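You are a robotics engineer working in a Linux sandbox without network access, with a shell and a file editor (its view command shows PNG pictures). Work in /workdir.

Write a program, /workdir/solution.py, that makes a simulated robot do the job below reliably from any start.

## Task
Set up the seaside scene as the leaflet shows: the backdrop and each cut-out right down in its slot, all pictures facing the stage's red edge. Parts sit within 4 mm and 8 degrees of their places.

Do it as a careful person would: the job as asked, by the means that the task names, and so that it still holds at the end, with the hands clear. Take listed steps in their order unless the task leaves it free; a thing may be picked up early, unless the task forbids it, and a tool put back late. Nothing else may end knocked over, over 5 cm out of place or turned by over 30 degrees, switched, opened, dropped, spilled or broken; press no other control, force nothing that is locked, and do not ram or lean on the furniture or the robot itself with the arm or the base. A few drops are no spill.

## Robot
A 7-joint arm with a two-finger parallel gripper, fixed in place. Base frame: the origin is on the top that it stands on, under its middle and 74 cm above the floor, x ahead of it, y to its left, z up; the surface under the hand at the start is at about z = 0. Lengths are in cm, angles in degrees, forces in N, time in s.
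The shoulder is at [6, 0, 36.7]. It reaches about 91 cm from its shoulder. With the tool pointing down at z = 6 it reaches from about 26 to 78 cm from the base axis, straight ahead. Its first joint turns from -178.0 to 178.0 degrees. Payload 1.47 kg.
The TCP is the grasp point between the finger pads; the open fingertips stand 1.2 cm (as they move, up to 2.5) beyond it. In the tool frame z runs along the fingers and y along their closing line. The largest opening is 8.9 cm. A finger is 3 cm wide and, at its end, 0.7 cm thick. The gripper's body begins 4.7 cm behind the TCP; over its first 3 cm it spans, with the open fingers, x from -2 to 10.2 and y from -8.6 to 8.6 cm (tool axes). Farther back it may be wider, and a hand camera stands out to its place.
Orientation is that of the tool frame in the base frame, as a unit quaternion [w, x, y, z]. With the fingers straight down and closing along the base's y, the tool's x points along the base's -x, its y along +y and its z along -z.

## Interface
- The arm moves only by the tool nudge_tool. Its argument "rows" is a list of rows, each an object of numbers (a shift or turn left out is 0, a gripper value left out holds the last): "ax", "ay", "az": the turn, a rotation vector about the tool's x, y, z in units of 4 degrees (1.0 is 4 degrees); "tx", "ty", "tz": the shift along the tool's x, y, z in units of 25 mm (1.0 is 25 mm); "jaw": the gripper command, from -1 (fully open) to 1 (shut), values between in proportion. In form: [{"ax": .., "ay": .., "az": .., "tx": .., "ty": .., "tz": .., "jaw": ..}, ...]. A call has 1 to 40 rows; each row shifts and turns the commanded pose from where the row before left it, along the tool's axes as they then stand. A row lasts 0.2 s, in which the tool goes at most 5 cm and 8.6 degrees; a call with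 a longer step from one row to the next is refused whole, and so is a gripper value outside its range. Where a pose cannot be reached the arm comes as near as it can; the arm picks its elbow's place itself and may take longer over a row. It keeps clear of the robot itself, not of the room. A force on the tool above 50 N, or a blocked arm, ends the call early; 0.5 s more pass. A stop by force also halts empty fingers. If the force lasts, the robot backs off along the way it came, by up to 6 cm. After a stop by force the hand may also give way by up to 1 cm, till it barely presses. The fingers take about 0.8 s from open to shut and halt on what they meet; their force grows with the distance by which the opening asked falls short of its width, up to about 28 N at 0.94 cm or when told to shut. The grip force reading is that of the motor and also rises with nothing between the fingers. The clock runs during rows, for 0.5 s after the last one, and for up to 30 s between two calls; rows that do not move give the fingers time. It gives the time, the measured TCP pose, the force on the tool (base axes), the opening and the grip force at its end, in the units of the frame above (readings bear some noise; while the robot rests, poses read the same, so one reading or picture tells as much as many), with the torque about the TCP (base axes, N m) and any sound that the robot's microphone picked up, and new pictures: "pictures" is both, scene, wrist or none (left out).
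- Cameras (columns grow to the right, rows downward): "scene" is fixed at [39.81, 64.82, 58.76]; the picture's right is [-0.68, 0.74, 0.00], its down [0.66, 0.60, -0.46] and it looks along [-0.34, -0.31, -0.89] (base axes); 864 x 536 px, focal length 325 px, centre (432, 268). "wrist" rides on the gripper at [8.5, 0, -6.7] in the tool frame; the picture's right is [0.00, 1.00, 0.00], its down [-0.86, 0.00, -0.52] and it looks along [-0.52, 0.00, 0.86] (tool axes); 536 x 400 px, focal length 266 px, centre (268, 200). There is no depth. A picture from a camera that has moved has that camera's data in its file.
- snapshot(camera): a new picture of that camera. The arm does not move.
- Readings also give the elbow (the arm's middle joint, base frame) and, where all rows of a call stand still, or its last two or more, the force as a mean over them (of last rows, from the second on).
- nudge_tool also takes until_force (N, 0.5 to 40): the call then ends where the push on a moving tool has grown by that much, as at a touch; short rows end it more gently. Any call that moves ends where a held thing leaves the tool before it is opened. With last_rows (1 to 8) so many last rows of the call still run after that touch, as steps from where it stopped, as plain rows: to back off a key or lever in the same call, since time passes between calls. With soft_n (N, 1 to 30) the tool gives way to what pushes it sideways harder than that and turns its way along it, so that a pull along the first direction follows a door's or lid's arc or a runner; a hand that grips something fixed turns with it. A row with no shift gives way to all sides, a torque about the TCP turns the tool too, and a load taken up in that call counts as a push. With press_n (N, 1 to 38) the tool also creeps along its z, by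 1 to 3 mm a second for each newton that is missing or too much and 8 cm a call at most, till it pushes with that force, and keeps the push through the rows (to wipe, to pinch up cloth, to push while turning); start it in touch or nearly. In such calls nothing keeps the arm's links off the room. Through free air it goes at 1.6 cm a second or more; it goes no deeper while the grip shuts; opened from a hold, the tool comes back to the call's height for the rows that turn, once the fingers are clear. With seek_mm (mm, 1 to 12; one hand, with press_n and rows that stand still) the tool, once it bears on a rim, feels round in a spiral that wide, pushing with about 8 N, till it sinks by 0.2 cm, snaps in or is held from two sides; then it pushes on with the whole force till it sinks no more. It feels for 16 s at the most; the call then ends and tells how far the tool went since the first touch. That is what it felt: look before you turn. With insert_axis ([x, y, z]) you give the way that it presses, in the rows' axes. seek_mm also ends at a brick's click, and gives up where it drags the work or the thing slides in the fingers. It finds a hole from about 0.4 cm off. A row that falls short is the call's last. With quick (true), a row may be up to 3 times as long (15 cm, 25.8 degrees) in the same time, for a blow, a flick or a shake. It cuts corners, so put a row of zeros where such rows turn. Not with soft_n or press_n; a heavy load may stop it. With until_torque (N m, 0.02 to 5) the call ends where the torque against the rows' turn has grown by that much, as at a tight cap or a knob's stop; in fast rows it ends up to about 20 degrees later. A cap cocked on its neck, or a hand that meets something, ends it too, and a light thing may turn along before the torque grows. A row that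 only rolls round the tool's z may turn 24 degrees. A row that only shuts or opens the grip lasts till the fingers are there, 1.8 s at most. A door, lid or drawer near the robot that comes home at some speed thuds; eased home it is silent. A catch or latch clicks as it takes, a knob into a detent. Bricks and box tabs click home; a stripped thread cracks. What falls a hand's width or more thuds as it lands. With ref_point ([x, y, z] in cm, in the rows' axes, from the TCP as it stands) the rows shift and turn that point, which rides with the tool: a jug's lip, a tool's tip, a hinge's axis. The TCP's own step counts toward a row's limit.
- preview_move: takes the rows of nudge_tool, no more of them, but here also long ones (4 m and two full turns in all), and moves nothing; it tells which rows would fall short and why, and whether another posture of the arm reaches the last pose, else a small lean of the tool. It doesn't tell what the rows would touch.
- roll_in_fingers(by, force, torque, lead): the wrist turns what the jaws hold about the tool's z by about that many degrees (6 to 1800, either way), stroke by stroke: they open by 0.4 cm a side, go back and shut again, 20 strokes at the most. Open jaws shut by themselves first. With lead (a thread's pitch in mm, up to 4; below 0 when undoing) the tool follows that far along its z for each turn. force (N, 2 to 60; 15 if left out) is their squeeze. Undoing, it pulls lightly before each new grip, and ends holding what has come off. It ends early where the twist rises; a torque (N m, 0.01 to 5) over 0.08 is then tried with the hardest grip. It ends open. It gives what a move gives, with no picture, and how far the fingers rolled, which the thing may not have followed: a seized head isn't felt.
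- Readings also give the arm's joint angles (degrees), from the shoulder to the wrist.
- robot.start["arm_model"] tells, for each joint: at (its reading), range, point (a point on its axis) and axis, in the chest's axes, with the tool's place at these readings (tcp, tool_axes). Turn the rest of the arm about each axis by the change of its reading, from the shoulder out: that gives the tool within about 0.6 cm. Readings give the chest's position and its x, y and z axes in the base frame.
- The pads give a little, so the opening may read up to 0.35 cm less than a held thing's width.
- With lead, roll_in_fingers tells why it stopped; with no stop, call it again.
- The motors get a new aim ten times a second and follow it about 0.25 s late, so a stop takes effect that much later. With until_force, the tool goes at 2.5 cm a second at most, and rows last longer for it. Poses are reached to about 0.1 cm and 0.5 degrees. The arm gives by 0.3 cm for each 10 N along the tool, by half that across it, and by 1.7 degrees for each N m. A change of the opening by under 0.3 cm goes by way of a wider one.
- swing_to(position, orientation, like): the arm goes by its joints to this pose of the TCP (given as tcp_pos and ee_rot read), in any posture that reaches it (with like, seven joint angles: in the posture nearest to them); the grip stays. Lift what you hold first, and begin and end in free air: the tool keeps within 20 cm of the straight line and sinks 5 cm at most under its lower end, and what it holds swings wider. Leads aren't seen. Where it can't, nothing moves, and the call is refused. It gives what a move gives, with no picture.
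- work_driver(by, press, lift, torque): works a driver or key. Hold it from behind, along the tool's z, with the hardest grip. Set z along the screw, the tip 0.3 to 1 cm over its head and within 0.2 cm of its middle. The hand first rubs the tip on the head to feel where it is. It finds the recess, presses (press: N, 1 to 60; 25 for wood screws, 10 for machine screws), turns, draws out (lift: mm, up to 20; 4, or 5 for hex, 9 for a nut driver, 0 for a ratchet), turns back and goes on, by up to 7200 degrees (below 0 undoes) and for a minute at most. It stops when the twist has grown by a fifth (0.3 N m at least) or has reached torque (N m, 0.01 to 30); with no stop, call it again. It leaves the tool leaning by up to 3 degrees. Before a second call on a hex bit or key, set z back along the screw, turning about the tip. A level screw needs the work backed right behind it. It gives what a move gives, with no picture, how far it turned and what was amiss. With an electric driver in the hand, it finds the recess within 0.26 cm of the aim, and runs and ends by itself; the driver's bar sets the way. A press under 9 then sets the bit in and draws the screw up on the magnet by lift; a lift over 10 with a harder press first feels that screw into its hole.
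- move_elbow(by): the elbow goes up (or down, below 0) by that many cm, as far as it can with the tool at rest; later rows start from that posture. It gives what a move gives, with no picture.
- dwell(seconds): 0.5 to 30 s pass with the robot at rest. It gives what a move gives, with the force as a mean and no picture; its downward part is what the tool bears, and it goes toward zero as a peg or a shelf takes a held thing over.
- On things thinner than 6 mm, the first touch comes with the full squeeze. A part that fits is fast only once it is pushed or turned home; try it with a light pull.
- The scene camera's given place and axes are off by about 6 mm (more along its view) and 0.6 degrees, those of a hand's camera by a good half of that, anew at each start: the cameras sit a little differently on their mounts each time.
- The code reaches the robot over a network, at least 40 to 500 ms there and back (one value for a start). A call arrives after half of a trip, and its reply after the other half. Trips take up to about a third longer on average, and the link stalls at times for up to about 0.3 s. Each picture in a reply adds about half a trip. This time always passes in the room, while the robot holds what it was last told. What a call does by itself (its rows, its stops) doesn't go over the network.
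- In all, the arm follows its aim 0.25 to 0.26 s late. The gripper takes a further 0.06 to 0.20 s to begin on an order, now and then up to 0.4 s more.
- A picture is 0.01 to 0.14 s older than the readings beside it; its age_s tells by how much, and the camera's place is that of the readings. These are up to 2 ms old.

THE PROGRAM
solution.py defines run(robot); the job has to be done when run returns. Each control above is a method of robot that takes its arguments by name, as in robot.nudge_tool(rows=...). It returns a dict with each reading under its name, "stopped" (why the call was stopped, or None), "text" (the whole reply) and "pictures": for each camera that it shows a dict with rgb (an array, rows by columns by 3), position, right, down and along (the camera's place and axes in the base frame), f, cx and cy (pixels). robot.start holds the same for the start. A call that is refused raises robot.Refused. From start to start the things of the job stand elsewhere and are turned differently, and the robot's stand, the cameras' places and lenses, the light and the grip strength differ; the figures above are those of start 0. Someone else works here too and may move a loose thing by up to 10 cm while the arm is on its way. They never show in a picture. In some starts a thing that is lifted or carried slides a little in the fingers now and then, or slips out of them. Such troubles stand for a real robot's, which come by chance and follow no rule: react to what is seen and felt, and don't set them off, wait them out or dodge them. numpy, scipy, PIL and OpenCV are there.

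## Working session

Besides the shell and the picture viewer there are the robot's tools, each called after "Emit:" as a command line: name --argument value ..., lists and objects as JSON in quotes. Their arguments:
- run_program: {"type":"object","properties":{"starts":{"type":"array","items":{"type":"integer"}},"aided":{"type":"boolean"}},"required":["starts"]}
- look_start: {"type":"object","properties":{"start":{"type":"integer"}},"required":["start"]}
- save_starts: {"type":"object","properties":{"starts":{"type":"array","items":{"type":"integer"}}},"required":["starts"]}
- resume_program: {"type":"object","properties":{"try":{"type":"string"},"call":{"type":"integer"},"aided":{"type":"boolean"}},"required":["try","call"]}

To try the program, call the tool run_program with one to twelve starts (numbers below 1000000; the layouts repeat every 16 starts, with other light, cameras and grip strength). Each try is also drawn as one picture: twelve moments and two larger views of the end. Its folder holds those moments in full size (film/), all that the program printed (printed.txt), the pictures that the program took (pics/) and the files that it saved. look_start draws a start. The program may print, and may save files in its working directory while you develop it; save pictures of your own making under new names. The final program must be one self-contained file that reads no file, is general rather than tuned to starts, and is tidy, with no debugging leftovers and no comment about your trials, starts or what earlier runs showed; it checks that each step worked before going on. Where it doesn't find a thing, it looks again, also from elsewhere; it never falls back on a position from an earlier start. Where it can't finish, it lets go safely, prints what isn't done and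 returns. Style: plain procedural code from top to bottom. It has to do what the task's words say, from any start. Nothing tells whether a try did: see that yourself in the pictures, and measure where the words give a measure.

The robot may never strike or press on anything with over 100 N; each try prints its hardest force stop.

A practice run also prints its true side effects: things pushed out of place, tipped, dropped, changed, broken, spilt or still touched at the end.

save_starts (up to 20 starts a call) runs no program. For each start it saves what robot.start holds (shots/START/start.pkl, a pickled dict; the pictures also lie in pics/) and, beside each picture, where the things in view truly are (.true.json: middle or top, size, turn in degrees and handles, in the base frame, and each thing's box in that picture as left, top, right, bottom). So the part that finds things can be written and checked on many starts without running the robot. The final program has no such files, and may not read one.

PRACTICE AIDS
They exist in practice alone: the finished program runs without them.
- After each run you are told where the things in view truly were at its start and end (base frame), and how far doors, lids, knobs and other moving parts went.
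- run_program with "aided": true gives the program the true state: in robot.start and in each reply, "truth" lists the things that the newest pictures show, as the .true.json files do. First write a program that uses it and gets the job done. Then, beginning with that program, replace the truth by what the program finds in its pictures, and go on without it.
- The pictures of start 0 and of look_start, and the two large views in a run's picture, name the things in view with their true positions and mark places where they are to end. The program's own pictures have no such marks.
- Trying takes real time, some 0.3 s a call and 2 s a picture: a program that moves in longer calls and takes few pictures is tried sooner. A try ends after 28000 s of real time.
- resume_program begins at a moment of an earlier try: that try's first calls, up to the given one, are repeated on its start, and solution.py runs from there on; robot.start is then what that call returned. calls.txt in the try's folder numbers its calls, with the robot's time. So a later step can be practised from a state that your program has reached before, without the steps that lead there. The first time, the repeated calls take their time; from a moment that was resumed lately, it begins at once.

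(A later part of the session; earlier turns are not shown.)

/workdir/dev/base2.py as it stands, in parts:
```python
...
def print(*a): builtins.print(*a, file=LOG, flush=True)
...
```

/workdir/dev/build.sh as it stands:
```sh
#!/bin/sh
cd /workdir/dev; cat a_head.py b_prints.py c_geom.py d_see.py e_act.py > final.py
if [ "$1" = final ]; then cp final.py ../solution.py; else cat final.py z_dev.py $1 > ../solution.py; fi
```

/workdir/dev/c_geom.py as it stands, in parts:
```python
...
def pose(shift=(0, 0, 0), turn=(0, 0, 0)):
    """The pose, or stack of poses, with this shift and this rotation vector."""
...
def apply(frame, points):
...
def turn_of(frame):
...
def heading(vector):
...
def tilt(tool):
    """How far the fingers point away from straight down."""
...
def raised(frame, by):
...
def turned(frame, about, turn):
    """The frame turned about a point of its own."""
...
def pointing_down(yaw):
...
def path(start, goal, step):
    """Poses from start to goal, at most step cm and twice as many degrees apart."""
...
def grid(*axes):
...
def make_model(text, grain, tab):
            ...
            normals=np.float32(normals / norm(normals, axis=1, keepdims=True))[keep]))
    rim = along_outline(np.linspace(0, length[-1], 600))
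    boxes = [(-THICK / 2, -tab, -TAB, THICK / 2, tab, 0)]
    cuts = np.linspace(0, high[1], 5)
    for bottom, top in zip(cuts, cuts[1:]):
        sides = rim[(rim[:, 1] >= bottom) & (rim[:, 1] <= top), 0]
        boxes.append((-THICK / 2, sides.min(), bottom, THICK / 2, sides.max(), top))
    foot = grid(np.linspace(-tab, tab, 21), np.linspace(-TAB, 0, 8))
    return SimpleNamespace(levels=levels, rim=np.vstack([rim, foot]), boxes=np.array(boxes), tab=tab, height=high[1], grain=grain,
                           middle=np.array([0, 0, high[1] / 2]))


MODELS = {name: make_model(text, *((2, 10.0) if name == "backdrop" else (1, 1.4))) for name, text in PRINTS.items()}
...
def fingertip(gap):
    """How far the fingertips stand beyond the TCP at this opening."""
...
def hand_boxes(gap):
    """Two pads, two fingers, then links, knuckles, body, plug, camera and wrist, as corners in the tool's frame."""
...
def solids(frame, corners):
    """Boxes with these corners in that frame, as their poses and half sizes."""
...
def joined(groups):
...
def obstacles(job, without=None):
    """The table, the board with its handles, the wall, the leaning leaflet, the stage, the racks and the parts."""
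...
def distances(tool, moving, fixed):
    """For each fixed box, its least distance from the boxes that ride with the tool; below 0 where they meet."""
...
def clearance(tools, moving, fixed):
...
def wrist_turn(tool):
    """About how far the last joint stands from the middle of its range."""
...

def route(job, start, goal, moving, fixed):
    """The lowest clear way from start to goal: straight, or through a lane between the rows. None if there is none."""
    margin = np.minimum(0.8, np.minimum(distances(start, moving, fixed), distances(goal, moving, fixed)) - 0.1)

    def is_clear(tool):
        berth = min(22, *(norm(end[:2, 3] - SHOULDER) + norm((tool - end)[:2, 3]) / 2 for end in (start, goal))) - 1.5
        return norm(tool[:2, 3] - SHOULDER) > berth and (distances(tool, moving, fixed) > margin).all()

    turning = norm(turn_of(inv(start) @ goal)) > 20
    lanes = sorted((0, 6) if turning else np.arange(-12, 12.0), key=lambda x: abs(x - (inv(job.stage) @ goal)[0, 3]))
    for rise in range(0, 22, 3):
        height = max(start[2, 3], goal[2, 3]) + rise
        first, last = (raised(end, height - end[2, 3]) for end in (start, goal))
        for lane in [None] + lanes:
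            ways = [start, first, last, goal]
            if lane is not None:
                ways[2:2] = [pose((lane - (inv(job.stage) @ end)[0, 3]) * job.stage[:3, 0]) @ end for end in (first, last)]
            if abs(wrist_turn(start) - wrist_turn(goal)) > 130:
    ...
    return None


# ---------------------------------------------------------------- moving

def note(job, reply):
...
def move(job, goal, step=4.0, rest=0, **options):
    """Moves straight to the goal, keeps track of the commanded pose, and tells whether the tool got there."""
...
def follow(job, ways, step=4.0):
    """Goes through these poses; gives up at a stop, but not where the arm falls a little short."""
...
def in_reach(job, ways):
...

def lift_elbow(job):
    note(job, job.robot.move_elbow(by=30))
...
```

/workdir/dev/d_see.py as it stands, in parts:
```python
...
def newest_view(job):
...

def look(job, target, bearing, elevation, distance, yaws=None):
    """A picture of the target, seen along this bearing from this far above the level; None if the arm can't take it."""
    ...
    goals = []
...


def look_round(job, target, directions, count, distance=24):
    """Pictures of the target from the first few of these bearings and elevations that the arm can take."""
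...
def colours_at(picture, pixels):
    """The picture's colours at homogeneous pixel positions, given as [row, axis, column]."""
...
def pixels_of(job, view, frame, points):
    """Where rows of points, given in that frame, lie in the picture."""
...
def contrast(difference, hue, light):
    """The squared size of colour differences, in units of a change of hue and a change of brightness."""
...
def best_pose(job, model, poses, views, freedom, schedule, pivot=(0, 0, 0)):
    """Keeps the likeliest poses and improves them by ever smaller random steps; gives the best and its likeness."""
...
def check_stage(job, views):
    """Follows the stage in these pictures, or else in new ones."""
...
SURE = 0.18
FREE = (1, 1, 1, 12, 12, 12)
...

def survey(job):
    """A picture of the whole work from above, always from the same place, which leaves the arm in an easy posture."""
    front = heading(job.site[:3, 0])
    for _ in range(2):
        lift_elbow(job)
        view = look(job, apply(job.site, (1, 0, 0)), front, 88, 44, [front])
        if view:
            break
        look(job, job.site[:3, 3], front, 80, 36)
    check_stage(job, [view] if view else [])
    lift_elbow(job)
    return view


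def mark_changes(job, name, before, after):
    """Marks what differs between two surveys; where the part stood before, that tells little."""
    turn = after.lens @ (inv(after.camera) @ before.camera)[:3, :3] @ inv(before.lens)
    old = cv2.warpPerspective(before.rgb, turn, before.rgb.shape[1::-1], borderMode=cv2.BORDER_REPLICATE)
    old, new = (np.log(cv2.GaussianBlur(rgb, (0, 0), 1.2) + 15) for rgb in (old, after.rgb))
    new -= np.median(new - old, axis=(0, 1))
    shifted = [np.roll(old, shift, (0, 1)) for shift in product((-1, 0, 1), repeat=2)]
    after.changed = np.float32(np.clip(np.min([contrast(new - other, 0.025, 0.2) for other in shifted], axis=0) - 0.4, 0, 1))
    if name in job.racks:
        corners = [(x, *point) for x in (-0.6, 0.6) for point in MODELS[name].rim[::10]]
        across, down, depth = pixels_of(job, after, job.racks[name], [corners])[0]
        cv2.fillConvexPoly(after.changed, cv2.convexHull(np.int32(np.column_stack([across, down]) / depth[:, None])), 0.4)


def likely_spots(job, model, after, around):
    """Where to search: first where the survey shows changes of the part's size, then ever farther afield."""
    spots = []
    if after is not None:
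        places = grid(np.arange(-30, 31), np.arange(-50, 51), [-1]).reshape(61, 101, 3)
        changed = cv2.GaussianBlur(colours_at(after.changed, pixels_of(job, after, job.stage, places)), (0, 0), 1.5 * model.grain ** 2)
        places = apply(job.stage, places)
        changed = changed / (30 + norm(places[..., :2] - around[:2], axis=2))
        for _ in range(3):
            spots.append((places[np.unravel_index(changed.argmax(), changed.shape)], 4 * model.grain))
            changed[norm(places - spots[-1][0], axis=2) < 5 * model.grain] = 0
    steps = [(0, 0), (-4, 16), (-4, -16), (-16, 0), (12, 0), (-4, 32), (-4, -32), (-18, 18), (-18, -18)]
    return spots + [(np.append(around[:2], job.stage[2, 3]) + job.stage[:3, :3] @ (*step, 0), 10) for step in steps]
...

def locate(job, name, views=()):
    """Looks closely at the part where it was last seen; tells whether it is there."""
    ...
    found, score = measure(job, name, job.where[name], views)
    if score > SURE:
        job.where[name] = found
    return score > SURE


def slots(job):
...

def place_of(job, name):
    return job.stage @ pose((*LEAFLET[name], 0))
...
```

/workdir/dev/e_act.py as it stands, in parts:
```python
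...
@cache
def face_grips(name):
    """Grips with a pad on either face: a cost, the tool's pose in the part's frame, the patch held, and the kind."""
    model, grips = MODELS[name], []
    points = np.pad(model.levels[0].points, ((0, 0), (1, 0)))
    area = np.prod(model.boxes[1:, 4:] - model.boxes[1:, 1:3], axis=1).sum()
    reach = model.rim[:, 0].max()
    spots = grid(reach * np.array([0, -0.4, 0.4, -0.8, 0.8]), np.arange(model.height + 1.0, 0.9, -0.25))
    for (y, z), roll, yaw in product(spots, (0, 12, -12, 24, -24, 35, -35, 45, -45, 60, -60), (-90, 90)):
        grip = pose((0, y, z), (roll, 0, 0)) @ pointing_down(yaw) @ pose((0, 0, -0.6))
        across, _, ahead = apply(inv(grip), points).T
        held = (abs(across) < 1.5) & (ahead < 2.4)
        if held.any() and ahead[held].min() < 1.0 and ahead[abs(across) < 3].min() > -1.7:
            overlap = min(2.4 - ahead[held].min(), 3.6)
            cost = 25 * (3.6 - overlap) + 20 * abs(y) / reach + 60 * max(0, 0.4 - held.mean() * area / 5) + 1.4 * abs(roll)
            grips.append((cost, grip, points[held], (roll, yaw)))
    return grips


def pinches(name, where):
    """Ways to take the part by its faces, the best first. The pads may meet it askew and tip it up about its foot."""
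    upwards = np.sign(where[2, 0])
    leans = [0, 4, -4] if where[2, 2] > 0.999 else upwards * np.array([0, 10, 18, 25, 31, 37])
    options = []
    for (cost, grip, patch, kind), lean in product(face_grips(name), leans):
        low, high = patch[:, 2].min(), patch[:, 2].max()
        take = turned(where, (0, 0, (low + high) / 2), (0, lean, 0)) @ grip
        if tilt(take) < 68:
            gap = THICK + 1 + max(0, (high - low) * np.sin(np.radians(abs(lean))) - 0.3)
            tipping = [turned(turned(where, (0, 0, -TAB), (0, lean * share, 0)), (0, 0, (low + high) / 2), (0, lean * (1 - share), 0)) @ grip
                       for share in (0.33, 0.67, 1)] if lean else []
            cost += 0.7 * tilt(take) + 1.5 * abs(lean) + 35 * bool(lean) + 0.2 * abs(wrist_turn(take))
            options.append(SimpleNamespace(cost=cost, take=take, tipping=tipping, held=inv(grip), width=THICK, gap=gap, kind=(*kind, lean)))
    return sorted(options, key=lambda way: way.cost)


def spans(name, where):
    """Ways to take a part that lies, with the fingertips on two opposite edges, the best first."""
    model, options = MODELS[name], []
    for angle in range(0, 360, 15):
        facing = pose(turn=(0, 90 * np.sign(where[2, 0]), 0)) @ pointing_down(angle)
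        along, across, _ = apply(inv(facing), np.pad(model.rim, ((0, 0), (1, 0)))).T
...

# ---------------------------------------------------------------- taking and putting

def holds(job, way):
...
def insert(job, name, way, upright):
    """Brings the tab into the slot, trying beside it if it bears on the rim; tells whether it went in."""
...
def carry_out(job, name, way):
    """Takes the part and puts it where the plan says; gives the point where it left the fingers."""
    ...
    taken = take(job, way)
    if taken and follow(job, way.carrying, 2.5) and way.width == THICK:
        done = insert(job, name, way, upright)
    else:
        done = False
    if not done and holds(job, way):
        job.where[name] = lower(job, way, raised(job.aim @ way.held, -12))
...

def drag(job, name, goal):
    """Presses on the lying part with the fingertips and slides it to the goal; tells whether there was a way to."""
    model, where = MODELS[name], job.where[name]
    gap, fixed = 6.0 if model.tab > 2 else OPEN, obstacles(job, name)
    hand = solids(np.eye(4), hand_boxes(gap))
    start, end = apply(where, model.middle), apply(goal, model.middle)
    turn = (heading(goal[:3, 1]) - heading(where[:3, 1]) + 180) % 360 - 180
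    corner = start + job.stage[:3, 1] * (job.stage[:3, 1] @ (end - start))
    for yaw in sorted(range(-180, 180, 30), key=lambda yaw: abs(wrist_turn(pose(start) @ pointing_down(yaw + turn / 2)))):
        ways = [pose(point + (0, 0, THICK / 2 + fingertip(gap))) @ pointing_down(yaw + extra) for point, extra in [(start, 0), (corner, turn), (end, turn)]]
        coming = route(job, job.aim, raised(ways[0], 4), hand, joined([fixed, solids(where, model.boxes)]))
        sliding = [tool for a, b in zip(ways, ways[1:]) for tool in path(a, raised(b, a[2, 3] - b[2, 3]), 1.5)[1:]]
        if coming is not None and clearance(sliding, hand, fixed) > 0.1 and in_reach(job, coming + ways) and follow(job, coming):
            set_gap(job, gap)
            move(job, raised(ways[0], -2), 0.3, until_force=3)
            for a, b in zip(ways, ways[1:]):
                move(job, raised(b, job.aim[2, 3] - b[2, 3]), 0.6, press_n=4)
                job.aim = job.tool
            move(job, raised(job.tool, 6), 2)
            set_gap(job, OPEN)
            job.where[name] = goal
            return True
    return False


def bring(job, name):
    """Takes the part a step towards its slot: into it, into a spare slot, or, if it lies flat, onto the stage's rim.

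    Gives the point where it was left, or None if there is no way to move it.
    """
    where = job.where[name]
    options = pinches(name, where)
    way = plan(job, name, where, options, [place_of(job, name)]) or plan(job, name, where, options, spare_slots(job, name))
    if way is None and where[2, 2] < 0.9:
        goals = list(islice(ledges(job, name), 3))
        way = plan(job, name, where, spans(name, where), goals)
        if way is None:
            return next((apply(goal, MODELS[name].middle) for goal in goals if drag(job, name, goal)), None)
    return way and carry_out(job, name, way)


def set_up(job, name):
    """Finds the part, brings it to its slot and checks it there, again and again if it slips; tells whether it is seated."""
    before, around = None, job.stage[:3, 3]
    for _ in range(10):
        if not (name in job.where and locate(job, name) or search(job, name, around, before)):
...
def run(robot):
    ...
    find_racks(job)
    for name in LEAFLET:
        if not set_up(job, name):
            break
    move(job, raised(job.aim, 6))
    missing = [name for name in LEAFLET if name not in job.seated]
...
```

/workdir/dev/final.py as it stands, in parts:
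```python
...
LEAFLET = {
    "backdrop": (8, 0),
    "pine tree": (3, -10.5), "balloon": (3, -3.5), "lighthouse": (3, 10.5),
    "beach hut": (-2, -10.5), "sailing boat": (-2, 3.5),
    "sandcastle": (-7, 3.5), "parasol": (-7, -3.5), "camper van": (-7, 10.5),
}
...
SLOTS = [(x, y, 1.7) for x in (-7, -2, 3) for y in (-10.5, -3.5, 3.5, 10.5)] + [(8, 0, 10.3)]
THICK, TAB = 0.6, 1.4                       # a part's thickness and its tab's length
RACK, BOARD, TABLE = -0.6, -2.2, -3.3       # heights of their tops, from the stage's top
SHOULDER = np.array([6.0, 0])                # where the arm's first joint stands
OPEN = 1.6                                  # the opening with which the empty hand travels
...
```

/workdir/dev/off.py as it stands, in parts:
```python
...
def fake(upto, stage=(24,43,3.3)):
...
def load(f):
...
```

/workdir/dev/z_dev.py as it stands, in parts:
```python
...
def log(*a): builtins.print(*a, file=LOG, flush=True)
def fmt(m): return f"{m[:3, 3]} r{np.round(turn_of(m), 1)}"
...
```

View /tmp/m.png

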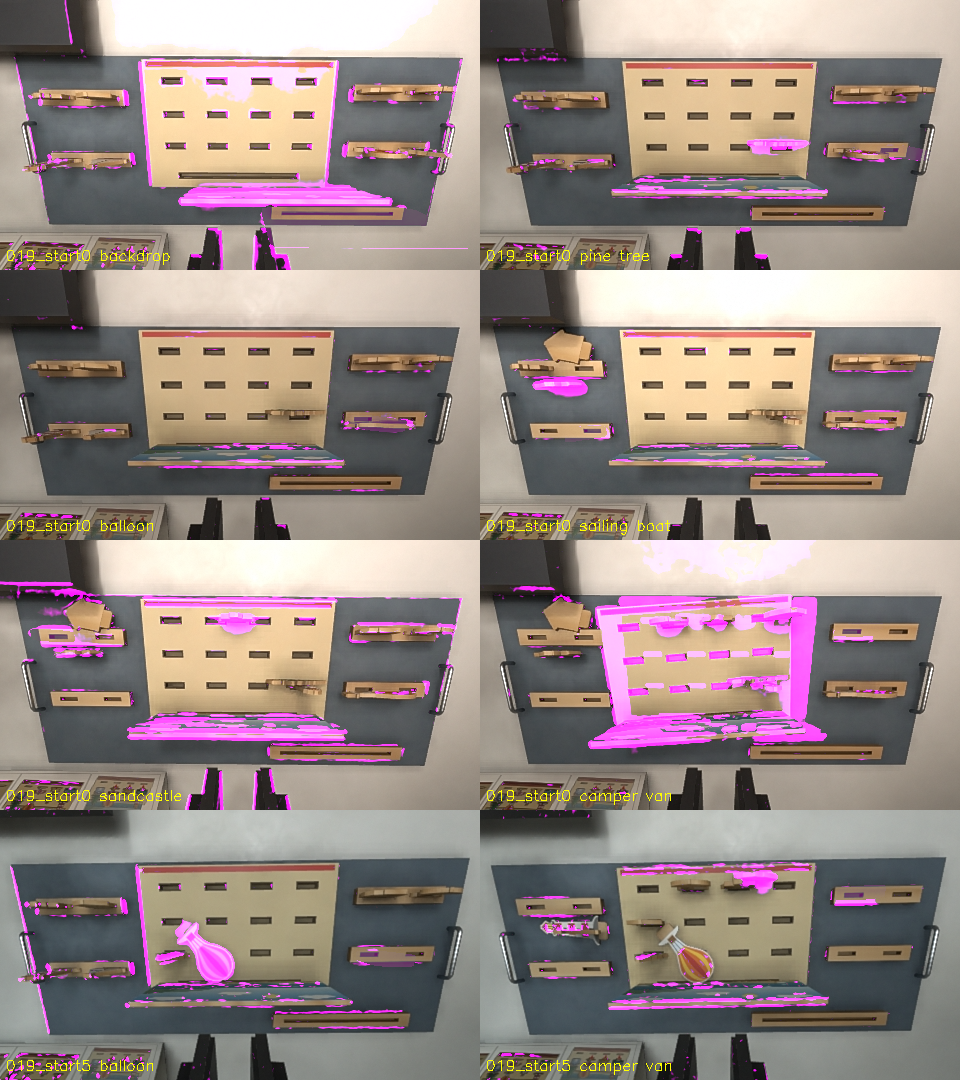

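```bash
cd /workdir; awk '/===== lighthouse/,/plan lighthouse/' runs/019_start5/log.txt | grep -v -e best_pose -e fit_stage | cut -c1-170 | head -42 | awk '/preview/{n++; if(n%3!=1) next} {print}'; python3 - <<'E'
import pickle,glob
d=pickle.load(open('/workdir/shots/0/start.pkl','rb'))
for j in d['arm_model']['joints'] if 'joints' in d['arm_model'] else [d['arm_model']]: print(j)
print({k:v for k,v in d['arm_model'].items() if k!='joints'}); print(d.keys())
E
```

```text
===== lighthouse
      preview would fall short: row 2, 3, 4, 5 (row 2: the arm would meet the robot's body; short by 3.8 cm and 4.0 degrees; no clear posture re
      preview would fall short: row 2, 3, 4, 5, 6 (row 2: the arm would meet the robot's body; short by 4.8 cm and 7.0 degrees; no clear posture
[441 t570 3s] look [34.53  9.04  7.67] b-0 e40 d24 NONE
      preview would fall short: row 2, 3, 4, 5 (row 2: the arm would meet the robot's body; short by 2.5 cm and 7.0 degrees; no clear posture re
[445 t570 2s] look [34.53  9.04  7.67] b-0 e40 d32 NONE
      preview would fall short: row 2, 3, 4, 5 (row 2: the arm would meet the robot's body; short by 4.3 cm and 5.0 degrees; another posture of 
[449 t570 2s] look [34.53  9.04  7.67] b30 e58 d24 NONE
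      preview would fall short: row 3, 4, 5, 6, 7 (row 3: the arm would meet the robot's body; short by 3.9 cm and 2.0 degrees; another posture 
      preview would fall short: row 3, 4, 5, 6, 7 (row 3: the arm would meet the robot's body; short by 1.7 cm and 2.0 degrees; another posture 
[453 t570 2s] look [34.53  9.04  7.67] b30 e58 d32 NONE
      preview would fall short: row 3, 4, 5 (row 3: the arm would meet the robot's body; short by 6.2 cm and 8.0 degrees; no clear posture reach
[457 t570 2s] look [34.53  9.04  7.67] b-30 e58 d24 NONE
      preview would fall short: row 3, 4 (row 3: joint 6, 7 at its end (1 is at the shoulder); short by 3.0 cm and 5.0 degrees; another posture 
[461 t570 2s] look [34.53  9.04  7.67] b-30 e58 d32 NONE
[464 t594 3s] look [34.53  9.04  7.67] b-40 e35 d24 tcp [25.7  12.78 20.54]
      preview would fall short: row 1, 2, 3, 4, 5 (row 1: the arm would meet the robot's body; short by 1.5 cm and 8.0 degrees; another posture 
[469 t604 9s] look [34.53  9.04  7.67] b40 e35 d24 tcp [29.5   1.11 20.89]
[469 t604 24s] locate lighthouse True [34.52  9.05  6.97] [  5.51 -28.99  -0.6 ] r[-0.  0. -0.] | true [34.5, 9.0, 6.8] yaw -90.0 tilt 0 foot 1.3
[471 t605 1s] look [30.06 38.02  3.42] b-0 e88 d44 NONE
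      preview would fall short: row 9, 10, 11, 12, 13, 14 (row 9: joint 5, 7 at its end (1 is at the shoulder); short by 2.5 cm and 21.0 degrees
[475 t605 3s] look [29.06 38.03  3.42] b-0 e80 d36 NONE
{'at': [58.91, 0.61, 5.92, 122.42, -0.08, 56.97, -115.15], 'range': [[-175.0, 175.0], [-116.0, 118.0], [-175.0, 175.0], [-3.0, 181.0], [-175.0, 175.0], [-95.0, 178.0], [-175.0, 175.0]], 'point': [[6.0, 0.0, 0.0], [6.0, 0.0, 0.0], [6.16, 0.27, 29.3], [8.39, 5.02, 29.25], [22.39, 34.84, 17.08], [22.39, 34.84, 17.08], [25.62, 41.72, 7.38]], 'axis': [[0.0, 0.0, 1.0], [-0.8564, 0.5164, 0.0], [0.0055, 0.0092, 0.9999], [-0.905, 0.4254, 0.0011], [0.3561, 0.759, -0.545], [-0.9053, 0.4247, -0.0001], [0.0001, 0.0, -1.0]], 'slides': [False, False, False, False, False, False, False], 'tcp': [25.62, 41.72, -7.6], 'tool_axes': [[-1.0, -0.0004, -0.0001], [-0.0004, 1.0, 0.0], [0.0001, 0.0, -1.0]]}
{'at': [58.91, 0.61, 5.92, 122.42, -0.08, 56.97, -115.15], 'range': [[-175.0, 175.0], [-116.0, 118.0], [-175.0, 175.0], [-3.0, 181.0], [-175.0, 175.0], [-95.0, 178.0], [-175.0, 175.0]], 'point': [[6.0, 0.0, 0.0], [6.0, 0.0, 0.0], [6.16, 0.27, 29.3], [8.39, 5.02, 29.25], [22.39, 34.84, 17.08], [22.39, 34.84, 17.08], [25.62, 41.72, 7.38]], 'axis': [[0.0, 0.0, 1.0], [-0.8564, 0.5164, 0.0], [0.0055, 0.0092, 0.9999], [-0.905, 0.4254, 0.0011], [0.3561, 0.759, -0.545], [-0.9053, 0.4247, -0.0001], [0.0001, 0.0, -1.0]], 'slides': [False, False, False, False, False, False, False], 'tcp': [25.62, 41.72, -7.6], 'tool_axes': [[-1.0, -0.0004, -0.0001], [-0.0004, 1.0, 0.0], [0.0001, 0.0, -1.0]]}
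dict_keys(['stopped', 'text', 'clock', 'tcp_pos', 'ee_rot', 'contact_force', 'wrist_torque', 'finger_gap', 'grasp_force', 'joint angles', 'elbow', 'chest position', 'chest axes', 'pictures', 'arm_model'])
```

```bash
cd /workdir; mkdir -p dev/old2; cp dev/[a-e]_*.py dev/z_dev.py dev/old2/; python3 - <<'E'
p='dev/c_geom.py'; s=open(p).read()
a=s.index("def route("); b=s.index("# ---------------------------------------------------------------- moving")
s=s[:a]+'''def route(job, start, goal, moving, fixed, room=2.0):
    """The lowest clear way from start to goal: straight, or through a lane between the rows. None if there is none."""
    margin = np.minimum(room, np.minimum(distances(start, moving, fixed), distances(goal, moving, fixed)) - 0.1)

    def is_clear(tool):
        berth = min(22, *(norm(end[:2, 3] - SHOULDER) + norm((tool - end)[:2, 3]) / 2 for end in (start, goal))) - 1.5
        return norm(tool[:2, 3] - SHOULDER) > berth and (distances(tool, moving, fixed) > margin).all()

    low, high = sorted((start[2, 3], goal[2, 3]))
    turning = norm(turn_of(inv(start) @ goal)) > 20
    lanes = sorted((0, 6) if turning else np.arange(-12, 12.0), key=lambda x: abs(x - (inv(job.stage) @ goal)[0, 3]))
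    for height, lane in product(np.arange(min(high, low + 8), high + 22, 3), [None] + lanes):
        first, last = (raised(end, max(0, height - end[2, 3])) for end in (start, goal))
        ways = [start, first, last, goal]
        if lane is not None:
            ways[2:2] = [pose((lane - (inv(job.stage) @ end)[0, 3]) * job.stage[:3, 0]) @ end for end in (first, last)]
        if abs(wrist_turn(start) - wrist_turn(goal)) > 130:
            half = len(ways) // 2
            middle = (ways[half - 1] + ways[half])[:3, 3] / 2
            ways.insert(half, pose(middle) @ pointing_down(heading(SHOULDER - middle[:2]) + (wrist_turn(start) + wrist_turn(goal)) / 2))
        legs = [(a, b) for a, b in zip(ways, ways[1:]) if not np.allclose(a, b, atol=1e-3)]
        if all(is_clear(tool) for a, b in legs[::-1] for tool in path(a, b, 1.5)):
            return [b for a, b in legs]
    return None


'''+s[b:]
a=s.index("def lift_elbow")
s=s[:a]+'''def swing(job, goal):
    """Rises, then goes by the joints to a goal high up, with the elbow on top and the wrist unwound."""
    move(job, raised(job.tool, max(0, goal[2, 3] - 4 - job.tool[2, 3])), until_force=None)
    x, y, z, w = Rotation.from_matrix(goal[:3, :3]).as_quat().tolist()
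    posture = [heading(goal[:2, 3] - SHOULDER), 0, 0, 110, 0, 80, -wrist_turn(goal)]
    try:
        note(job, job.robot.swing_to(position=goal[:3, 3].tolist(), orientation=[w, x, y, z], like=np.array(posture).tolist()))
    except job.robot.Refused:
        return False
    job.aim = job.tool
    return not job.reply["stopped"]


'''.replace(", until_force=None","")
s=s.replace('''    return SimpleNamespace(levels=levels, rim=np.vstack([rim, foot]), boxes=np.array(boxes), tab=tab, height=high[1], grain=grain,
                           middle=np.array([0, 0, high[1] / 2]))''','''    return SimpleNamespace(
        levels=levels, boxes=np.array(boxes), tab=tab, height=high[1], grain=grain, middle=np.array([0, 0, high[1] / 2]),
        rim=np.pad(np.vstack([rim, foot]), ((0, 0), (1, 0))), face=np.pad(levels[0].points, ((0, 0), (1, 0))),
        area=picture[..., 3].sum() / 400)''')
open(p,'w').write(s)

p='dev/d_see.py'; s=open(p).read()
a=s.index("def look(job"); b=s.index("def look_round")
s=s[:a]+'''def viewpoint(job, target, bearing, elevation, distance, yaw):
    """The tool's pose at which the target shows along this bearing, from this far above the level, clear of the fingers."""
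    sight = pose(turn=(0, 0, bearing))[:3, :3] @ [np.cos(np.radians(elevation)), 0, -np.sin(np.radians(elevation))]
    camera = pointing_down(yaw) @ job.camera
    ray = camera[:3, :3] @ [0, -np.sin(0.25), np.cos(0.25)]
    axis = np.cross(ray, sight)
    camera = pose(turn=axis / (norm(axis) + 1e-9) * np.degrees(np.arccos(min(1, ray @ sight)))) @ camera
    camera[:3, 3] = target - distance * sight
    return camera @ inv(job.camera)


def look(job, target, bearing, elevation, distance, yaws=None):
    """A picture of the target from that viewpoint; None if the arm can't take it."""
    hand, fixed = solids(np.eye(4), hand_boxes(OPEN)), obstacles(job)
    goals = [viewpoint(job, target, bearing, elevation, distance, yaw) for yaw in yaws or bearing + np.arange(-180, 180, 30)]
    goals.sort(key=lambda goal: norm(turn_of(inv(job.aim) @ goal)) + 1.5 * tilt(goal))
    for goal in goals[:4]:
        ways = route(job, job.aim, goal, hand, fixed) if clearance(goal, hand, fixed) > 2 else None
        if ways is not None and in_reach(job, ways + [goal]):
            if follow(job, ways[:-1]) and move(job, goal, rest=1, pictures="wrist"):
                return newest_view(job)
    return None


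'''+s[b:]
a=s.index("def survey"); b=s.index("def locate")
s=s[:a]+'''def survey(job):
    """A picture of the whole work from above, always from the same place, which leaves the arm in an easy posture."""
    front, target = heading(job.site[:3, 0]), apply(job.site, (1, 0, 0))
    goal = viewpoint(job, target, front, 88, 44, front)
    if swing(job, goal) and move(job, goal, pictures="wrist"):
        view = newest_view(job)
    else:
        view = look(job, target, front, 88, 44, [front])
    check_stage(job, [view] if view else [])
    return view


def mark_changes(job, name, before, after):
    """Marks what differs between two surveys; where the part stood before, that tells little."""
    def flat_pixels(view, frame, points):
        across, down, depth = pixels_of(job, view, frame, [points])[0]
        return np.float32(np.column_stack([across, down]) / depth[:, None])

    shift = cv2.getPerspectiveTransform(*(flat_pixels(view, job.site, grid((-10, 10), (-30, 30), [0])) for view in (before, after)))
    old = cv2.warpPerspective(before.rgb, shift, before.rgb.shape[1::-1], borderMode=cv2.BORDER_REPLICATE)
    old, new = (np.log(cv2.GaussianBlur(rgb, (0, 0), 1.2) + 15) for rgb in (old, after.rgb))
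    new -= np.median(new - old, axis=(0, 1))
    shifted = [np.roll(old, shift, (0, 1)) for shift in product((-1, 0, 1), repeat=2)]
    after.changed = np.float32(np.clip(np.min([contrast(new - other, 0.025, 0.2) for other in shifted], axis=0) - 0.4, 0, 1))
    if name in job.racks:
        corners = np.vstack([MODELS[name].rim + (x, 0, 0) for x in (-0.6, 0.6)])
        cv2.fillConvexPoly(after.changed, cv2.convexHull(np.int32(flat_pixels(after, job.racks[name], corners))), 0.4)


def likely_spots(job, model, after, around):
    """Where to search: where the part left the fingers, where the survey shows changes of its size, then farther afield."""
    around = np.append(around[:2], job.stage[2, 3])
    spots = [(around, 2 + 0.7 * model.height)]
    if after is not None:
        places = grid(np.arange(-30, 31), np.arange(-50, 51), [-1]).reshape(61, 101, 3)
        changed = cv2.GaussianBlur(colours_at(after.changed, pixels_of(job, after, job.stage, places)), (0, 0), 1.5 * model.grain ** 2)
        places = apply(job.stage, places)
        changed = changed / (10 + norm(places - around, axis=2))
        for _ in range(3):
            spots.append((places[np.unravel_index(changed.argmax(), changed.shape)], 4 * model.grain))
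            changed[norm(places - spots[-1][0], axis=2) < 5 * model.grain] = 0
        if norm(spots[1][0] - around) < spots[0][1] + 3:
            spots[:2] = spots[1::-1]
    steps = [(0, 14), (0, -14), (-14, 0), (12, 0), (-4, 30), (-4, -30), (-18, 18), (-18, -18)]
    return spots + [(around + job.stage[:3, :3] @ (*step, 0), 10) for step in steps]


def any_poses(job, model, around, radius, count=200000):
    """Random poses in which a fallen part may have come to rest near that point: on its tab, on edge, flat or aslant."""
    random = job.random
    kind = random.choice(4, (count, 1), p=(0.05, 0.25, 0.35, 0.35))
    slant = np.choose(kind, (0, random.normal(0, 3, (count, 1)), random.choice([-90, 90], (count, 1)), random.uniform(-90, 90, (count, 1))))
    spin, yaw = random.uniform(-180, 180, (2, count, 1))
    spin = np.where((kind == 0) | (kind == 3) & (random.random((count, 1)) < 0.4), 0, spin)
    yaw = heading(job.stage[:3, 0]) + np.where(random.random((count, 1)) < 0.7, yaw / 12, yaw)
    poses = pose(turn=yaw * [0, 0, 1]) @ pose(turn=slant * [0, 1, 0]) @ pose(turn=spin * [1, 0, 0])
    lowest = (poses[:, 2, 1:3] @ cv2.convexHull(np.float32(model.rim[:, 1:]))[:, 0].T).min(1) - abs(poses[:, 2, 0]) * THICK / 2
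    poses[:, :2, 3] = around[:2] + random.uniform(-radius, radius, (count, 2)) - poses[:, :2, :3] @ model.middle
    poses[:, 2, 3] = job.stage[2, 3] + random.choice([0, 0, RACK, -TAB, BOARD, BOARD, TABLE], count) - lowest
    return np.concatenate([poses, [slot @ pose(turn=(0, 0, turn)) for slot in slots(job) for turn in (0, 180)]])


def search(job, name, around, before):
    """Searches for a part that is not where it was, in any pose; tells whether it was found."""
    model, front = MODELS[name], heading(job.stage[:3, 0])
    job.where.pop(name, None)
    after = before and survey(job)
    if after:
        mark_changes(job, name, before, after)
    for number, (target, radius) in enumerate(likely_spots(job, model, after, around)):
        directions = [(front + turn, elevation) for turn, elevation in [(0, 52), (-90, 72), (90, 68), (-45, 55), (45, 55), (180, 80)]]
        views = look_round(job, target, directions, 3, 22 + radius)
        if views:
            schedule = [(2, 2000, 10, 0.5), (1, 300, 20, 0.3), (1, 30, 60, 0.15), (0, 6, 150, 0.08), (0, 1, 200, 0.04)]
            found, score = best_pose(job, model, any_poses(job, model, target, radius), views + [after] * bool(after), FREE, schedule, model.middle)
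            if score > 0.6 * SURE:
                job.where[name] = found
                if locate(job, name, views, 0.7 * SURE if after and number else SURE):
                    return True
                del job.where[name]
    return False


'''+s[b:]
s=s.replace('''def locate(job, name, views=()):''','''def locate(job, name, views=(), least=SURE):''')
s=s.replace('''    if score > SURE:
        job.where[name] = found
    return score > SURE
''','''    if score > least:
        job.where[name] = found
    return score > least
''')
s=s.replace('''def place_of(job, name):''','''def in_slot(job, where):
    return where[2, 2] > 0.98 and min(norm((slot - where)[:3, 3]) for slot in slots(job)) < 0.9


def place_of(job, name):''')
open(p,'w').write(s)

p='dev/e_act.py'; s=open(p).read()
a=s.index("@cache\ndef face_grips"); b=s.index("# ---------------------------------------------------------------- taking and putting")
s=s[:a]+'''@cache
def face_grips(name):
    """Grips with a pad on either face, from all round: the tool's pose in the part's frame, and what it holds."""
    model, grips = MODELS[name], []
    rolls = np.array([12, 24, 35, 45, 60, 75, 90, 105, 120, 150])
    for roll, yaw in product([0, *rolls, *-rolls, 180], (-90, 90)):
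        facing = pose(turn=(roll, 0, 0)) @ pointing_down(yaw)
        across, _, ahead = apply(inv(facing), model.face).T
        rim = apply(inv(facing), model.rim)
        for spot, overlap in product(np.linspace(rim[:, 0].min(), rim[:, 0].max(), 11)[1:-1], np.arange(3.6, 1.3, -0.25)):
            aside = abs(rim[:, 0] - spot)
            tip = rim[aside < 1.5, 2].min() + overlap
            held = (abs(across - spot) < 1.5) & (ahead < tip)
            if held.mean() * model.area > 0.8 and rim[aside < 3, 2].min() > tip - 4.1:
                off_middle = abs(model.face[held, 1].mean()) / model.rim[:, 1].max()
                cost = 25 * (3.6 - overlap) + 20 * off_middle + 60 * max(0, 0.4 - held.mean() * model.area / 5) + 1.4 * abs(roll)
                grips.append(SimpleNamespace(cost=cost, tool=facing @ pose((spot, 0, tip - 2.4)), overlap=overlap,
                                             far=rim[:, 2].max() - tip + 2.4, kind=(roll, yaw)))
    return grips


def pinches(job, name, where):
    """Ways to take the part by its faces, the best first. The pads may meet it askew and tip it about its far end."""
    leans = np.array([0, 4, -4] if in_slot(job, where) else [0, 10, 18, 25, 31, 37, -10, -18, -25, -31, -37])
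    options = []
    for grip in face_grips(name):
        tool, middle = where @ grip.tool, (0, 0, 2.4 - grip.overlap / 2)
        if tilt(tool) < 68 + leans.max():
            takes = turned(tool, middle, leans[:, None] * [1, 0, 0])
            for lean, take, slant in zip(leans, takes, tilt(takes)):
                if slant < 68 and (abs(where[2, 0]) < 0.3 or slant <= tilt(tool) + 0.1):
                    options.append(SimpleNamespace(
                        cost=grip.cost + 0.7 * slant + 1.5 * abs(lean) + 35 * bool(lean) + 0.2 * abs(wrist_turn(take)),
                        take=take, grip=grip, lean=lean, width=THICK, kind=(*grip.kind, lean),
                        gap=THICK + 1 + max(0, grip.overlap * np.sin(np.radians(abs(lean))) - 0.3)))
    return sorted(options, key=lambda way: way.cost)


def tipping(way, where):
    """The tool's poses while a part that was met askew tips, till it lies along the pads."""
    if not way.lean:
        return []
    tool, far, middle = where @ way.grip.tool, (0, 0, way.grip.far), (0, 0, 2.4 - way.grip.overlap / 2)
    return [turned(turned(tool, far, (way.lean * share, 0, 0)), middle, (way.lean * (1 - share), 0, 0)) for share in (0.33, 0.67, 1)]


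def spans(name, where):
    """Ways to take a part that lies, with the fingertips or their corners on two opposite edges, the best first."""
    model, options = MODELS[name], []
    for angle, slant in product(range(0, 360, 10), (0, 20, -20, 35, -35)):
        facing = pose(turn=(0, 90 * np.sign(where[2, 0]), 0)) @ pointing_down(angle)
        along, across, _ = apply(inv(facing), model.rim).T
        half = 0.5 if slant else 1.2
        for spot in np.arange(along.min() + 0.6, along.max() - 0.6, 0.4):
            touched, swept = abs(along - spot) < half, abs(along - spot) < half + 0.5
            low, high = across[touched].min(), across[touched].max()
            one, other = along[touched & (across < low + 0.12)], along[touched & (across > high - 0.12)]
            shared = min(one.max(), other.max()) - max(one.min(), other.min())
            if np.ptp(across[swept]) < high - low + 0.25 and high - low < 7.3 and shared > -0.1 * (high - low):
                corner = facing @ pose((spot - 0.4 * np.sign(slant), (low + high) / 2, THICK / 2 - 0.12), (0, slant, 0))
                grip = SimpleNamespace(tool=corner @ pose((1.5 * np.sign(slant), 0, -fingertip(high - low))))
                take = where @ grip.tool
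                if tilt(take) < 68:
                    cost = abs(slant) - 15 * min(shared, 1.5) + 4 * abs(spot - along.mean()) + 0.1 * abs(wrist_turn(take))
                    options.append(SimpleNamespace(cost=cost, take=take, grip=grip, lean=0, width=high - low, gap=high - low + 1.2, kind=(angle, slant)))
    return sorted(options, key=lambda way: way.cost)


def plan(job, name, where, options, goals):
    """The first of these ways of taking the part by which it can be brought to one of the goals; None if there is none."""
    model = MODELS[name]
    fixed, itself = obstacles(job, name), solids(where, model.boxes)
    depths = [[0] if not in_slot(job, goal) else [TAB] if model.tab > 2 else [TAB, 1.1, 0.85, 0.65] for goal in goals]
    endings, failed = {}, []

    def ways_to_put(way, room):
        hand = solids(np.eye(4), hand_boxes(way.width + 1))
        for goal, choice in zip(goals, depths):
            puts = ((goal, depth, raised(goal, choice[0] - depth) @ way.grip.tool) for depth in choice)
            yield from islice((put for put in puts if tilt(put[2]) < 95 and clearance(put[2], hand, fixed) > room), 1)

    for way in options:
        hand, room = solids(np.eye(4), hand_boxes(way.gap)), 0.25 if way.width == THICK else -0.15
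        if failed.count(way.kind) > 1 or len(failed) > 60 or endings.get(id(way.grip)) == [] or clearance(way.take, hand, fixed) < room:
            continue
        if id(way.grip) not in endings:
            endings[id(way.grip)] = list(islice(ways_to_put(way, room), 3))
        way.held, way.tipping = inv(way.grip.tool), tipping(way, where)
        way.approach = way.take @ pose((0, 0, -5.5 if way.width == THICK else -3))
        if not endings[id(way.grip)] or clearance([*path(way.approach, way.take, 2), *way.tipping], hand, fixed) < room \\
                or clearance(way.take, (hand[0][4:], hand[1][4:]), itself) < 0.2:
            continue
        last = (way.tipping or [way.take])[-1]
        way.lifted = raised(last, max(3, job.stage[2, 3] + 2.5 - apply(last @ way.held, model.rim)[:, 2].min()))
        way.coming = route(job, job.aim, way.approach, hand, joined([fixed, itself]))
        taking = [way.take, last, way.lifted]
        if way.coming is not None and in_reach(job, way.coming + taking):
            for way.goal, way.depth, put in endings[id(way.grip)]:
                load = joined([solids(np.eye(4), hand_boxes(way.width)), solids(way.held, model.boxes)])
                way.carrying = route(job, way.lifted, raised(put, way.depth + 2.5), load, fixed, 0.8)
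                if way.carrying is not None and in_reach(job, way.coming + taking + way.carrying + [put, put @ pose((0, 0, -5))]):
                    return way
        failed.append(way.kind)
    return None


def spare_slots(job, name):
    """Free slots in which the part can stand for a while, either way round, the nearest first."""
    itself, others = solids(np.eye(4), MODELS[name].boxes[1:]), obstacles(job, name)
    free = [slot for slot, half in zip(slots(job), [half for *_, half in SLOTS] + [MODELS[other].tab for other in job.racks])
            if half >= MODELS[name].tab and clearance(raised(slot, 0.5), itself, others) > 0.2 and norm((slot - job.where[name])[:2, 3]) > 1]
    free.sort(key=lambda slot: norm((slot - job.where[name])[:3, 3]))
    return [slot @ pose(turn=(0, 0, turn)) for slot in free for turn in (0, 180)]


def stands(job, name):
    """Poses in which the part stands free on its tab or on an edge, in the roomiest places."""
    model, others = MODELS[name], obstacles(job, name)
    centre, rolls = model.face.mean(0), pose(turn=np.arange(-180, 180)[:, None] * [1, 0, 0])
    heights = -(rolls[:, 2, :3] @ (model.rim - centre).T).min(1)
    steady = np.flatnonzero(heights == np.min([np.roll(heights, shift) for shift in range(-9, 10)], axis=0))
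    places = [*grid((-4.5, 0.5), (0, -7, 7), [0]), *grid((-0.5, -9), (-24, 24), [BOARD])]
    places.sort(key=lambda place: -clearance(job.stage @ pose(place), solids(np.eye(4), [(-1, -5, 6, 1, 5, 9)]), others))
    return [job.stage @ pose(place + (0, 0, heights[i]), (0, 0, turn)) @ rolls[i] @ pose(-centre)
            for i in sorted(steady, key=lambda i: abs(i - 180)) for place in places[:2] for turn in (0, 180)]


def ledges(job, name):
    """Poses in which the part lies on the stage, the same side up as now, with its top end over the rim."""
    model, where = MODELS[name], job.where[name]
    overhang, side = min(0.45 * model.height + 0.1, 3.2), np.sign(where[2, 0])
    rims = [(-10, y, 0) for y in (0, 4, -4, 8, -8, 11, -11)] + [(x, 15 * end, -90 * end) for end in (1, -1) for x in (-6, -2, 2)]
    return [job.stage @ pose((x, y, THICK / 2), (0, 0, turn + 90 - 90 * side)) @ pose(turn=(0, -90 * side, 0)) @ pose((0, 0, overhang - model.height))
            for x, y, turn in rims]


def slides(job, name):
    """Poses to which a part that lies on the stage can be slid, so that it stands out over the rim; the nearest first."""
    model, where = MODELS[name], job.where[name]
    points, centre = (apply(inv(job.stage) @ where, values) for values in (model.rim, model.face.mean(0)))
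    shifts = []
    for outward, rim in [((-1, 0, 0), 10), ((0, 1, 0), 15), ((0, -1, 0), 15)]:
        out = min(rim + 3.2 - (points @ outward).max(), rim - 0.8 - centre @ outward)
        shifts += [out * np.array(outward) + aside * np.cross(outward, (0, 0, 1)) for aside in (0, 4, -4, 8, -8)]
    shifts = [shift for shift in shifts if norm(shift) > 1 and (abs(centre + shift)[:2] < (9.5, 14.5)).all()]
    return [pose(job.stage[:3, :3] @ shift) @ where for shift in sorted(shifts, key=norm)]


def onward(job, name, where):
    """A way from that pose into the part's own slot or into a spare one."""
    options = pinches(job, name, where)
    return plan(job, name, where, options, [place_of(job, name)]) or plan(job, name, where, options, spare_slots(job, name))


def vacant(job, name, poses):
    itself, others = solids(np.eye(4), MODELS[name].boxes), obstacles(job, name)
    return [rest for rest in poses if clearance(raised(rest, 1.5), itself, others) > 0.4]


'''+s[b:]
s=s.replace('''    if taken and follow(job, way.carrying, 2.5) and way.width == THICK:
        done = insert(job, name, way, upright)
    else:
        done = False
    if not done and holds(job, way):''','''    done = taken and follow(job, way.carrying, 2.5) and way.depth and insert(job, name, way, upright)
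    if not done and holds(job, way):''')
a=s.index("def drag("); b=s.index("def set_up")
s=s[:a]+'''def drag(job, name, goal):
    """Presses on the lying part with the fingertips and slides it to the goal; tells whether there was a way to."""
    model, where = MODELS[name], job.where[name]
    hand, itself, fixed = solids(np.eye(4), hand_boxes(OPEN)), solids(np.eye(4), model.boxes), obstacles(job, name)
    spot, shift = apply(where, model.face.mean(0)) + (0, 0, THICK / 2), pose((goal - where)[:3, 3])
    if clearance(raised(path(where, goal, 1), 0.8), itself, fixed) < min(0, clearance(raised(where, 0.8), itself, fixed)) - 0.1:
        return False
    yaws = sorted(range(-180, 180, 30), key=lambda yaw: abs(wrist_turn(pose(spot) @ pointing_down(yaw))))
    for slant, yaw in product((0, 15, -15, 30, -30), yaws):
        start = pose(spot) @ pointing_down(yaw) @ pose(turn=(0, slant, 0)) @ pose((1.5 * np.sign(slant), 0, -fingertip(OPEN)))
        if clearance(path(start, shift @ start, 1.5), hand, fixed) > 0.2:
            coming = route(job, job.aim, raised(start, 3), hand, joined([fixed, solids(where, model.boxes)]))
            if coming is not None and in_reach(job, coming + [start, shift @ start]) and follow(job, coming):
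                move(job, raised(start, -1.5), 0.3, until_force=3)
                move(job, shift @ job.aim, 0.5, press_n=4)
                move(job, raised(job.tool, 6), 2)
                job.where[name] = goal
                return True
    return False


def bring(job, name):
    """Takes the part a step on: into a slot, onto a free edge, or, if it lies, to where it stands out over the stage's rim.

    Gives the point where it was left, or None if there is no way to move it.
    """
    def stopovers(poses):
        return list(islice((rest for rest in vacant(job, name, poses)[:12] if onward(job, name, rest)), 3))

    where = job.where[name]
    way = onward(job, name, where)
    for options, rests in [(spans(name, where) if abs(where[2, 0]) > 0.3 else [], ledges), (pinches(job, name, where), stands)]:
        if way is None and plan(job, name, where, options, vacant(job, name, rests(job, name))):
            way = plan(job, name, where, options, stopovers(rests(job, name)))
    if way is not None:
        return carry_out(job, name, way)
    if abs(where[2, 0]) > 0.9:
        goals = vacant(job, name, slides(job, name))
        for goal in stopovers(goals) + goals:
            if drag(job, name, goal):
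                return apply(goal, MODELS[name].middle)
    return None


'''+s[b:]
s=s.replace('''    for name in LEAFLET:
        if not set_up(job, name):
            break
''','''    for name in [*LEAFLET, *LEAFLET]:
        if name not in job.seated:
            set_up(job, name)
''')
s=s.replace('''    before, around = None, job.stage[:3, 3]
''','''    before, around = None, job.where.get(name, job.stage)[:3, 3]
''')
open(p,'w').write(s)
E
grep -n "\.rim" dev/c_geom.py dev/d_see.py dev/e_act.py | grep -v samples | cut -c1-150; dev/build.sh final
cat > /tmp/p.py <<'E'
from off import *
F.in_reach=lambda job,ways: True
def show(w): return None if w is None else f"grip {inv(w.held)[:3,3]} kind {np.array(w.kind)} w {w.width:.1f} gap {w.gap:.1f} tilt {tilt(w.take):.0f} goal {fmt(inv(job.stage)@w.goal)} d {w.depth} n {len(w.carrying)}"
for name in LEAFLET:
    job=fake(name); job.aim=pose((30,43,38))@pointing_down(0); t=time.time(); w=onward(job,name,job.where[name]); print(name,len(face_grips(name)),f'{time.time()-t:.1f}s',show(w))
    print('     ',[round(heading(s[2,[2,1]])) for s in stands(job,name)][::4], (inv(job.stage)@stands(job,name)[0])[:3,3])
E
dev/py /tmp/p.py
```

```text
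dev/d_see.py:310:        corners = np.vstack([MODELS[name].rim + (x, 0, 0) for x in (-0.6, 0.6)])
dev/d_see.py:341:    lowest = (poses[:, 2, 1:3] @ cv2.convexHull(np.float32(model.rim[:, 1:]))[:, 0].T).min(1) - abs(poses[:, 2, 0]) * THICK / 2
dev/e_act.py:11:        rim = apply(inv(facing), model.rim)
dev/e_act.py:17:                off_middle = abs(model.face[held, 1].mean()) / model.rim[:, 1].max()
dev/e_act.py:54:        along, across, _ = apply(inv(facing), model.rim).T
dev/e_act.py:96:        way.lifted = raised(last, max(3, job.stage[2, 3] + 2.5 - apply(last @ way.held, model.rim)[:, 2].min()))
dev/e_act.py:122:    heights = -(rolls[:, 2, :3] @ (model.rim - centre).T).min(1)
dev/e_act.py:142:    points, centre = (apply(inv(job.stage) @ where, values) for values in (model.rim, model.face.mean(0)))
backdrop 2608 0.6s grip [ 0.   0.  11.8] kind [  0 -90   0] w 0.6 gap 1.6 tilt 0 goal [8. 0. 0.] r[0. 0. 0.] d 1.4 n 1
      [0, -90, 90, -180] [-4.5   0.11  1.4 ]
pine tree 3164 0.7s grip [-0.    0.54  8.95] kind [  0 -90   0] w 0.6 gap 1.6 tilt 0 goal [  3.  -10.5   0. ] r[0. 0. 0.] d 0.65 n 3
      [0, -108, 108] [-4.5  -0.05  1.4 ]
balloon 3166 0.7s grip [ 0. -0.  9.] kind [  0 -90   0] w 0.6 gap 1.6 tilt 0 goal [ 3.  -3.5  0. ] r[0. 0. 0.] d 0.65 n 1
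      [0, -85, 85, -180] [-4.5   0.02  1.4 ]
lighthouse 3008 0.7s grip [-0.    0.47  9.  ] kind [  0 -90   0] w 0.6 gap 1.6 tilt 0 goal [ 3.  10.5  0. ] r[0. 0. 0.] d 0.65 n 3
      [0, -99, 99] [-4.5   0.03  1.4 ]
beach hut 3606 0.7s grip [ 0.   -0.    5.05] kind [  0 -90   0] w 0.6 gap 1.6 tilt 0 goal [ -2.  -10.5   0. ] r[0. 0. 0.] d 0.85 n 1
      [0, -84, 84, -137, 137] [-4.5   0.01  1.4 ]
sailing boat 3390 0.7s grip [-0.    0.03  5.9 ] kind [  0 -90   0] w 0.6 gap 1.6 tilt 0 goal [-2.   3.5  0. ] r[0. 0. 0.] d 1.4 n 3
      [0, 109, -116] [-4.5   7.08  1.4 ]
sandcastle 3616 0.7s grip [ 0.  -0.   3.3] kind [  0 -90   0] w 0.6 gap 1.6 tilt 0 goal [-7.   3.5  0. ] r[0. 0. 0.] d 0.85 n 1
      [0, -46, 46, -101, 101, 134, -141] [ -0.5  -23.92  -0.8 ]
parasol 3452 0.7s grip [ 0.  -0.   4.3] kind [  0 -90   0] w 0.6 gap 1.6 tilt 0 goal [-7.  -3.5  0. ] r[0. 0. 0.] d 1.4 n 3
      [0, -83, 83, 152, -153] [ -0.5  -23.89  -0.8 ]
camper van 3714 0.8s grip [ 0.   -0.    2.95] kind [  0 -90   0] w 0.6 gap 1.6 tilt 0 goal [-7.  10.5  0. ] r[0. 0. 0.] d 1.4 n 1
      [0, -46, 46, -91, 123, -124, -180] [ -0.5  -24.07  -0.8 ]
```

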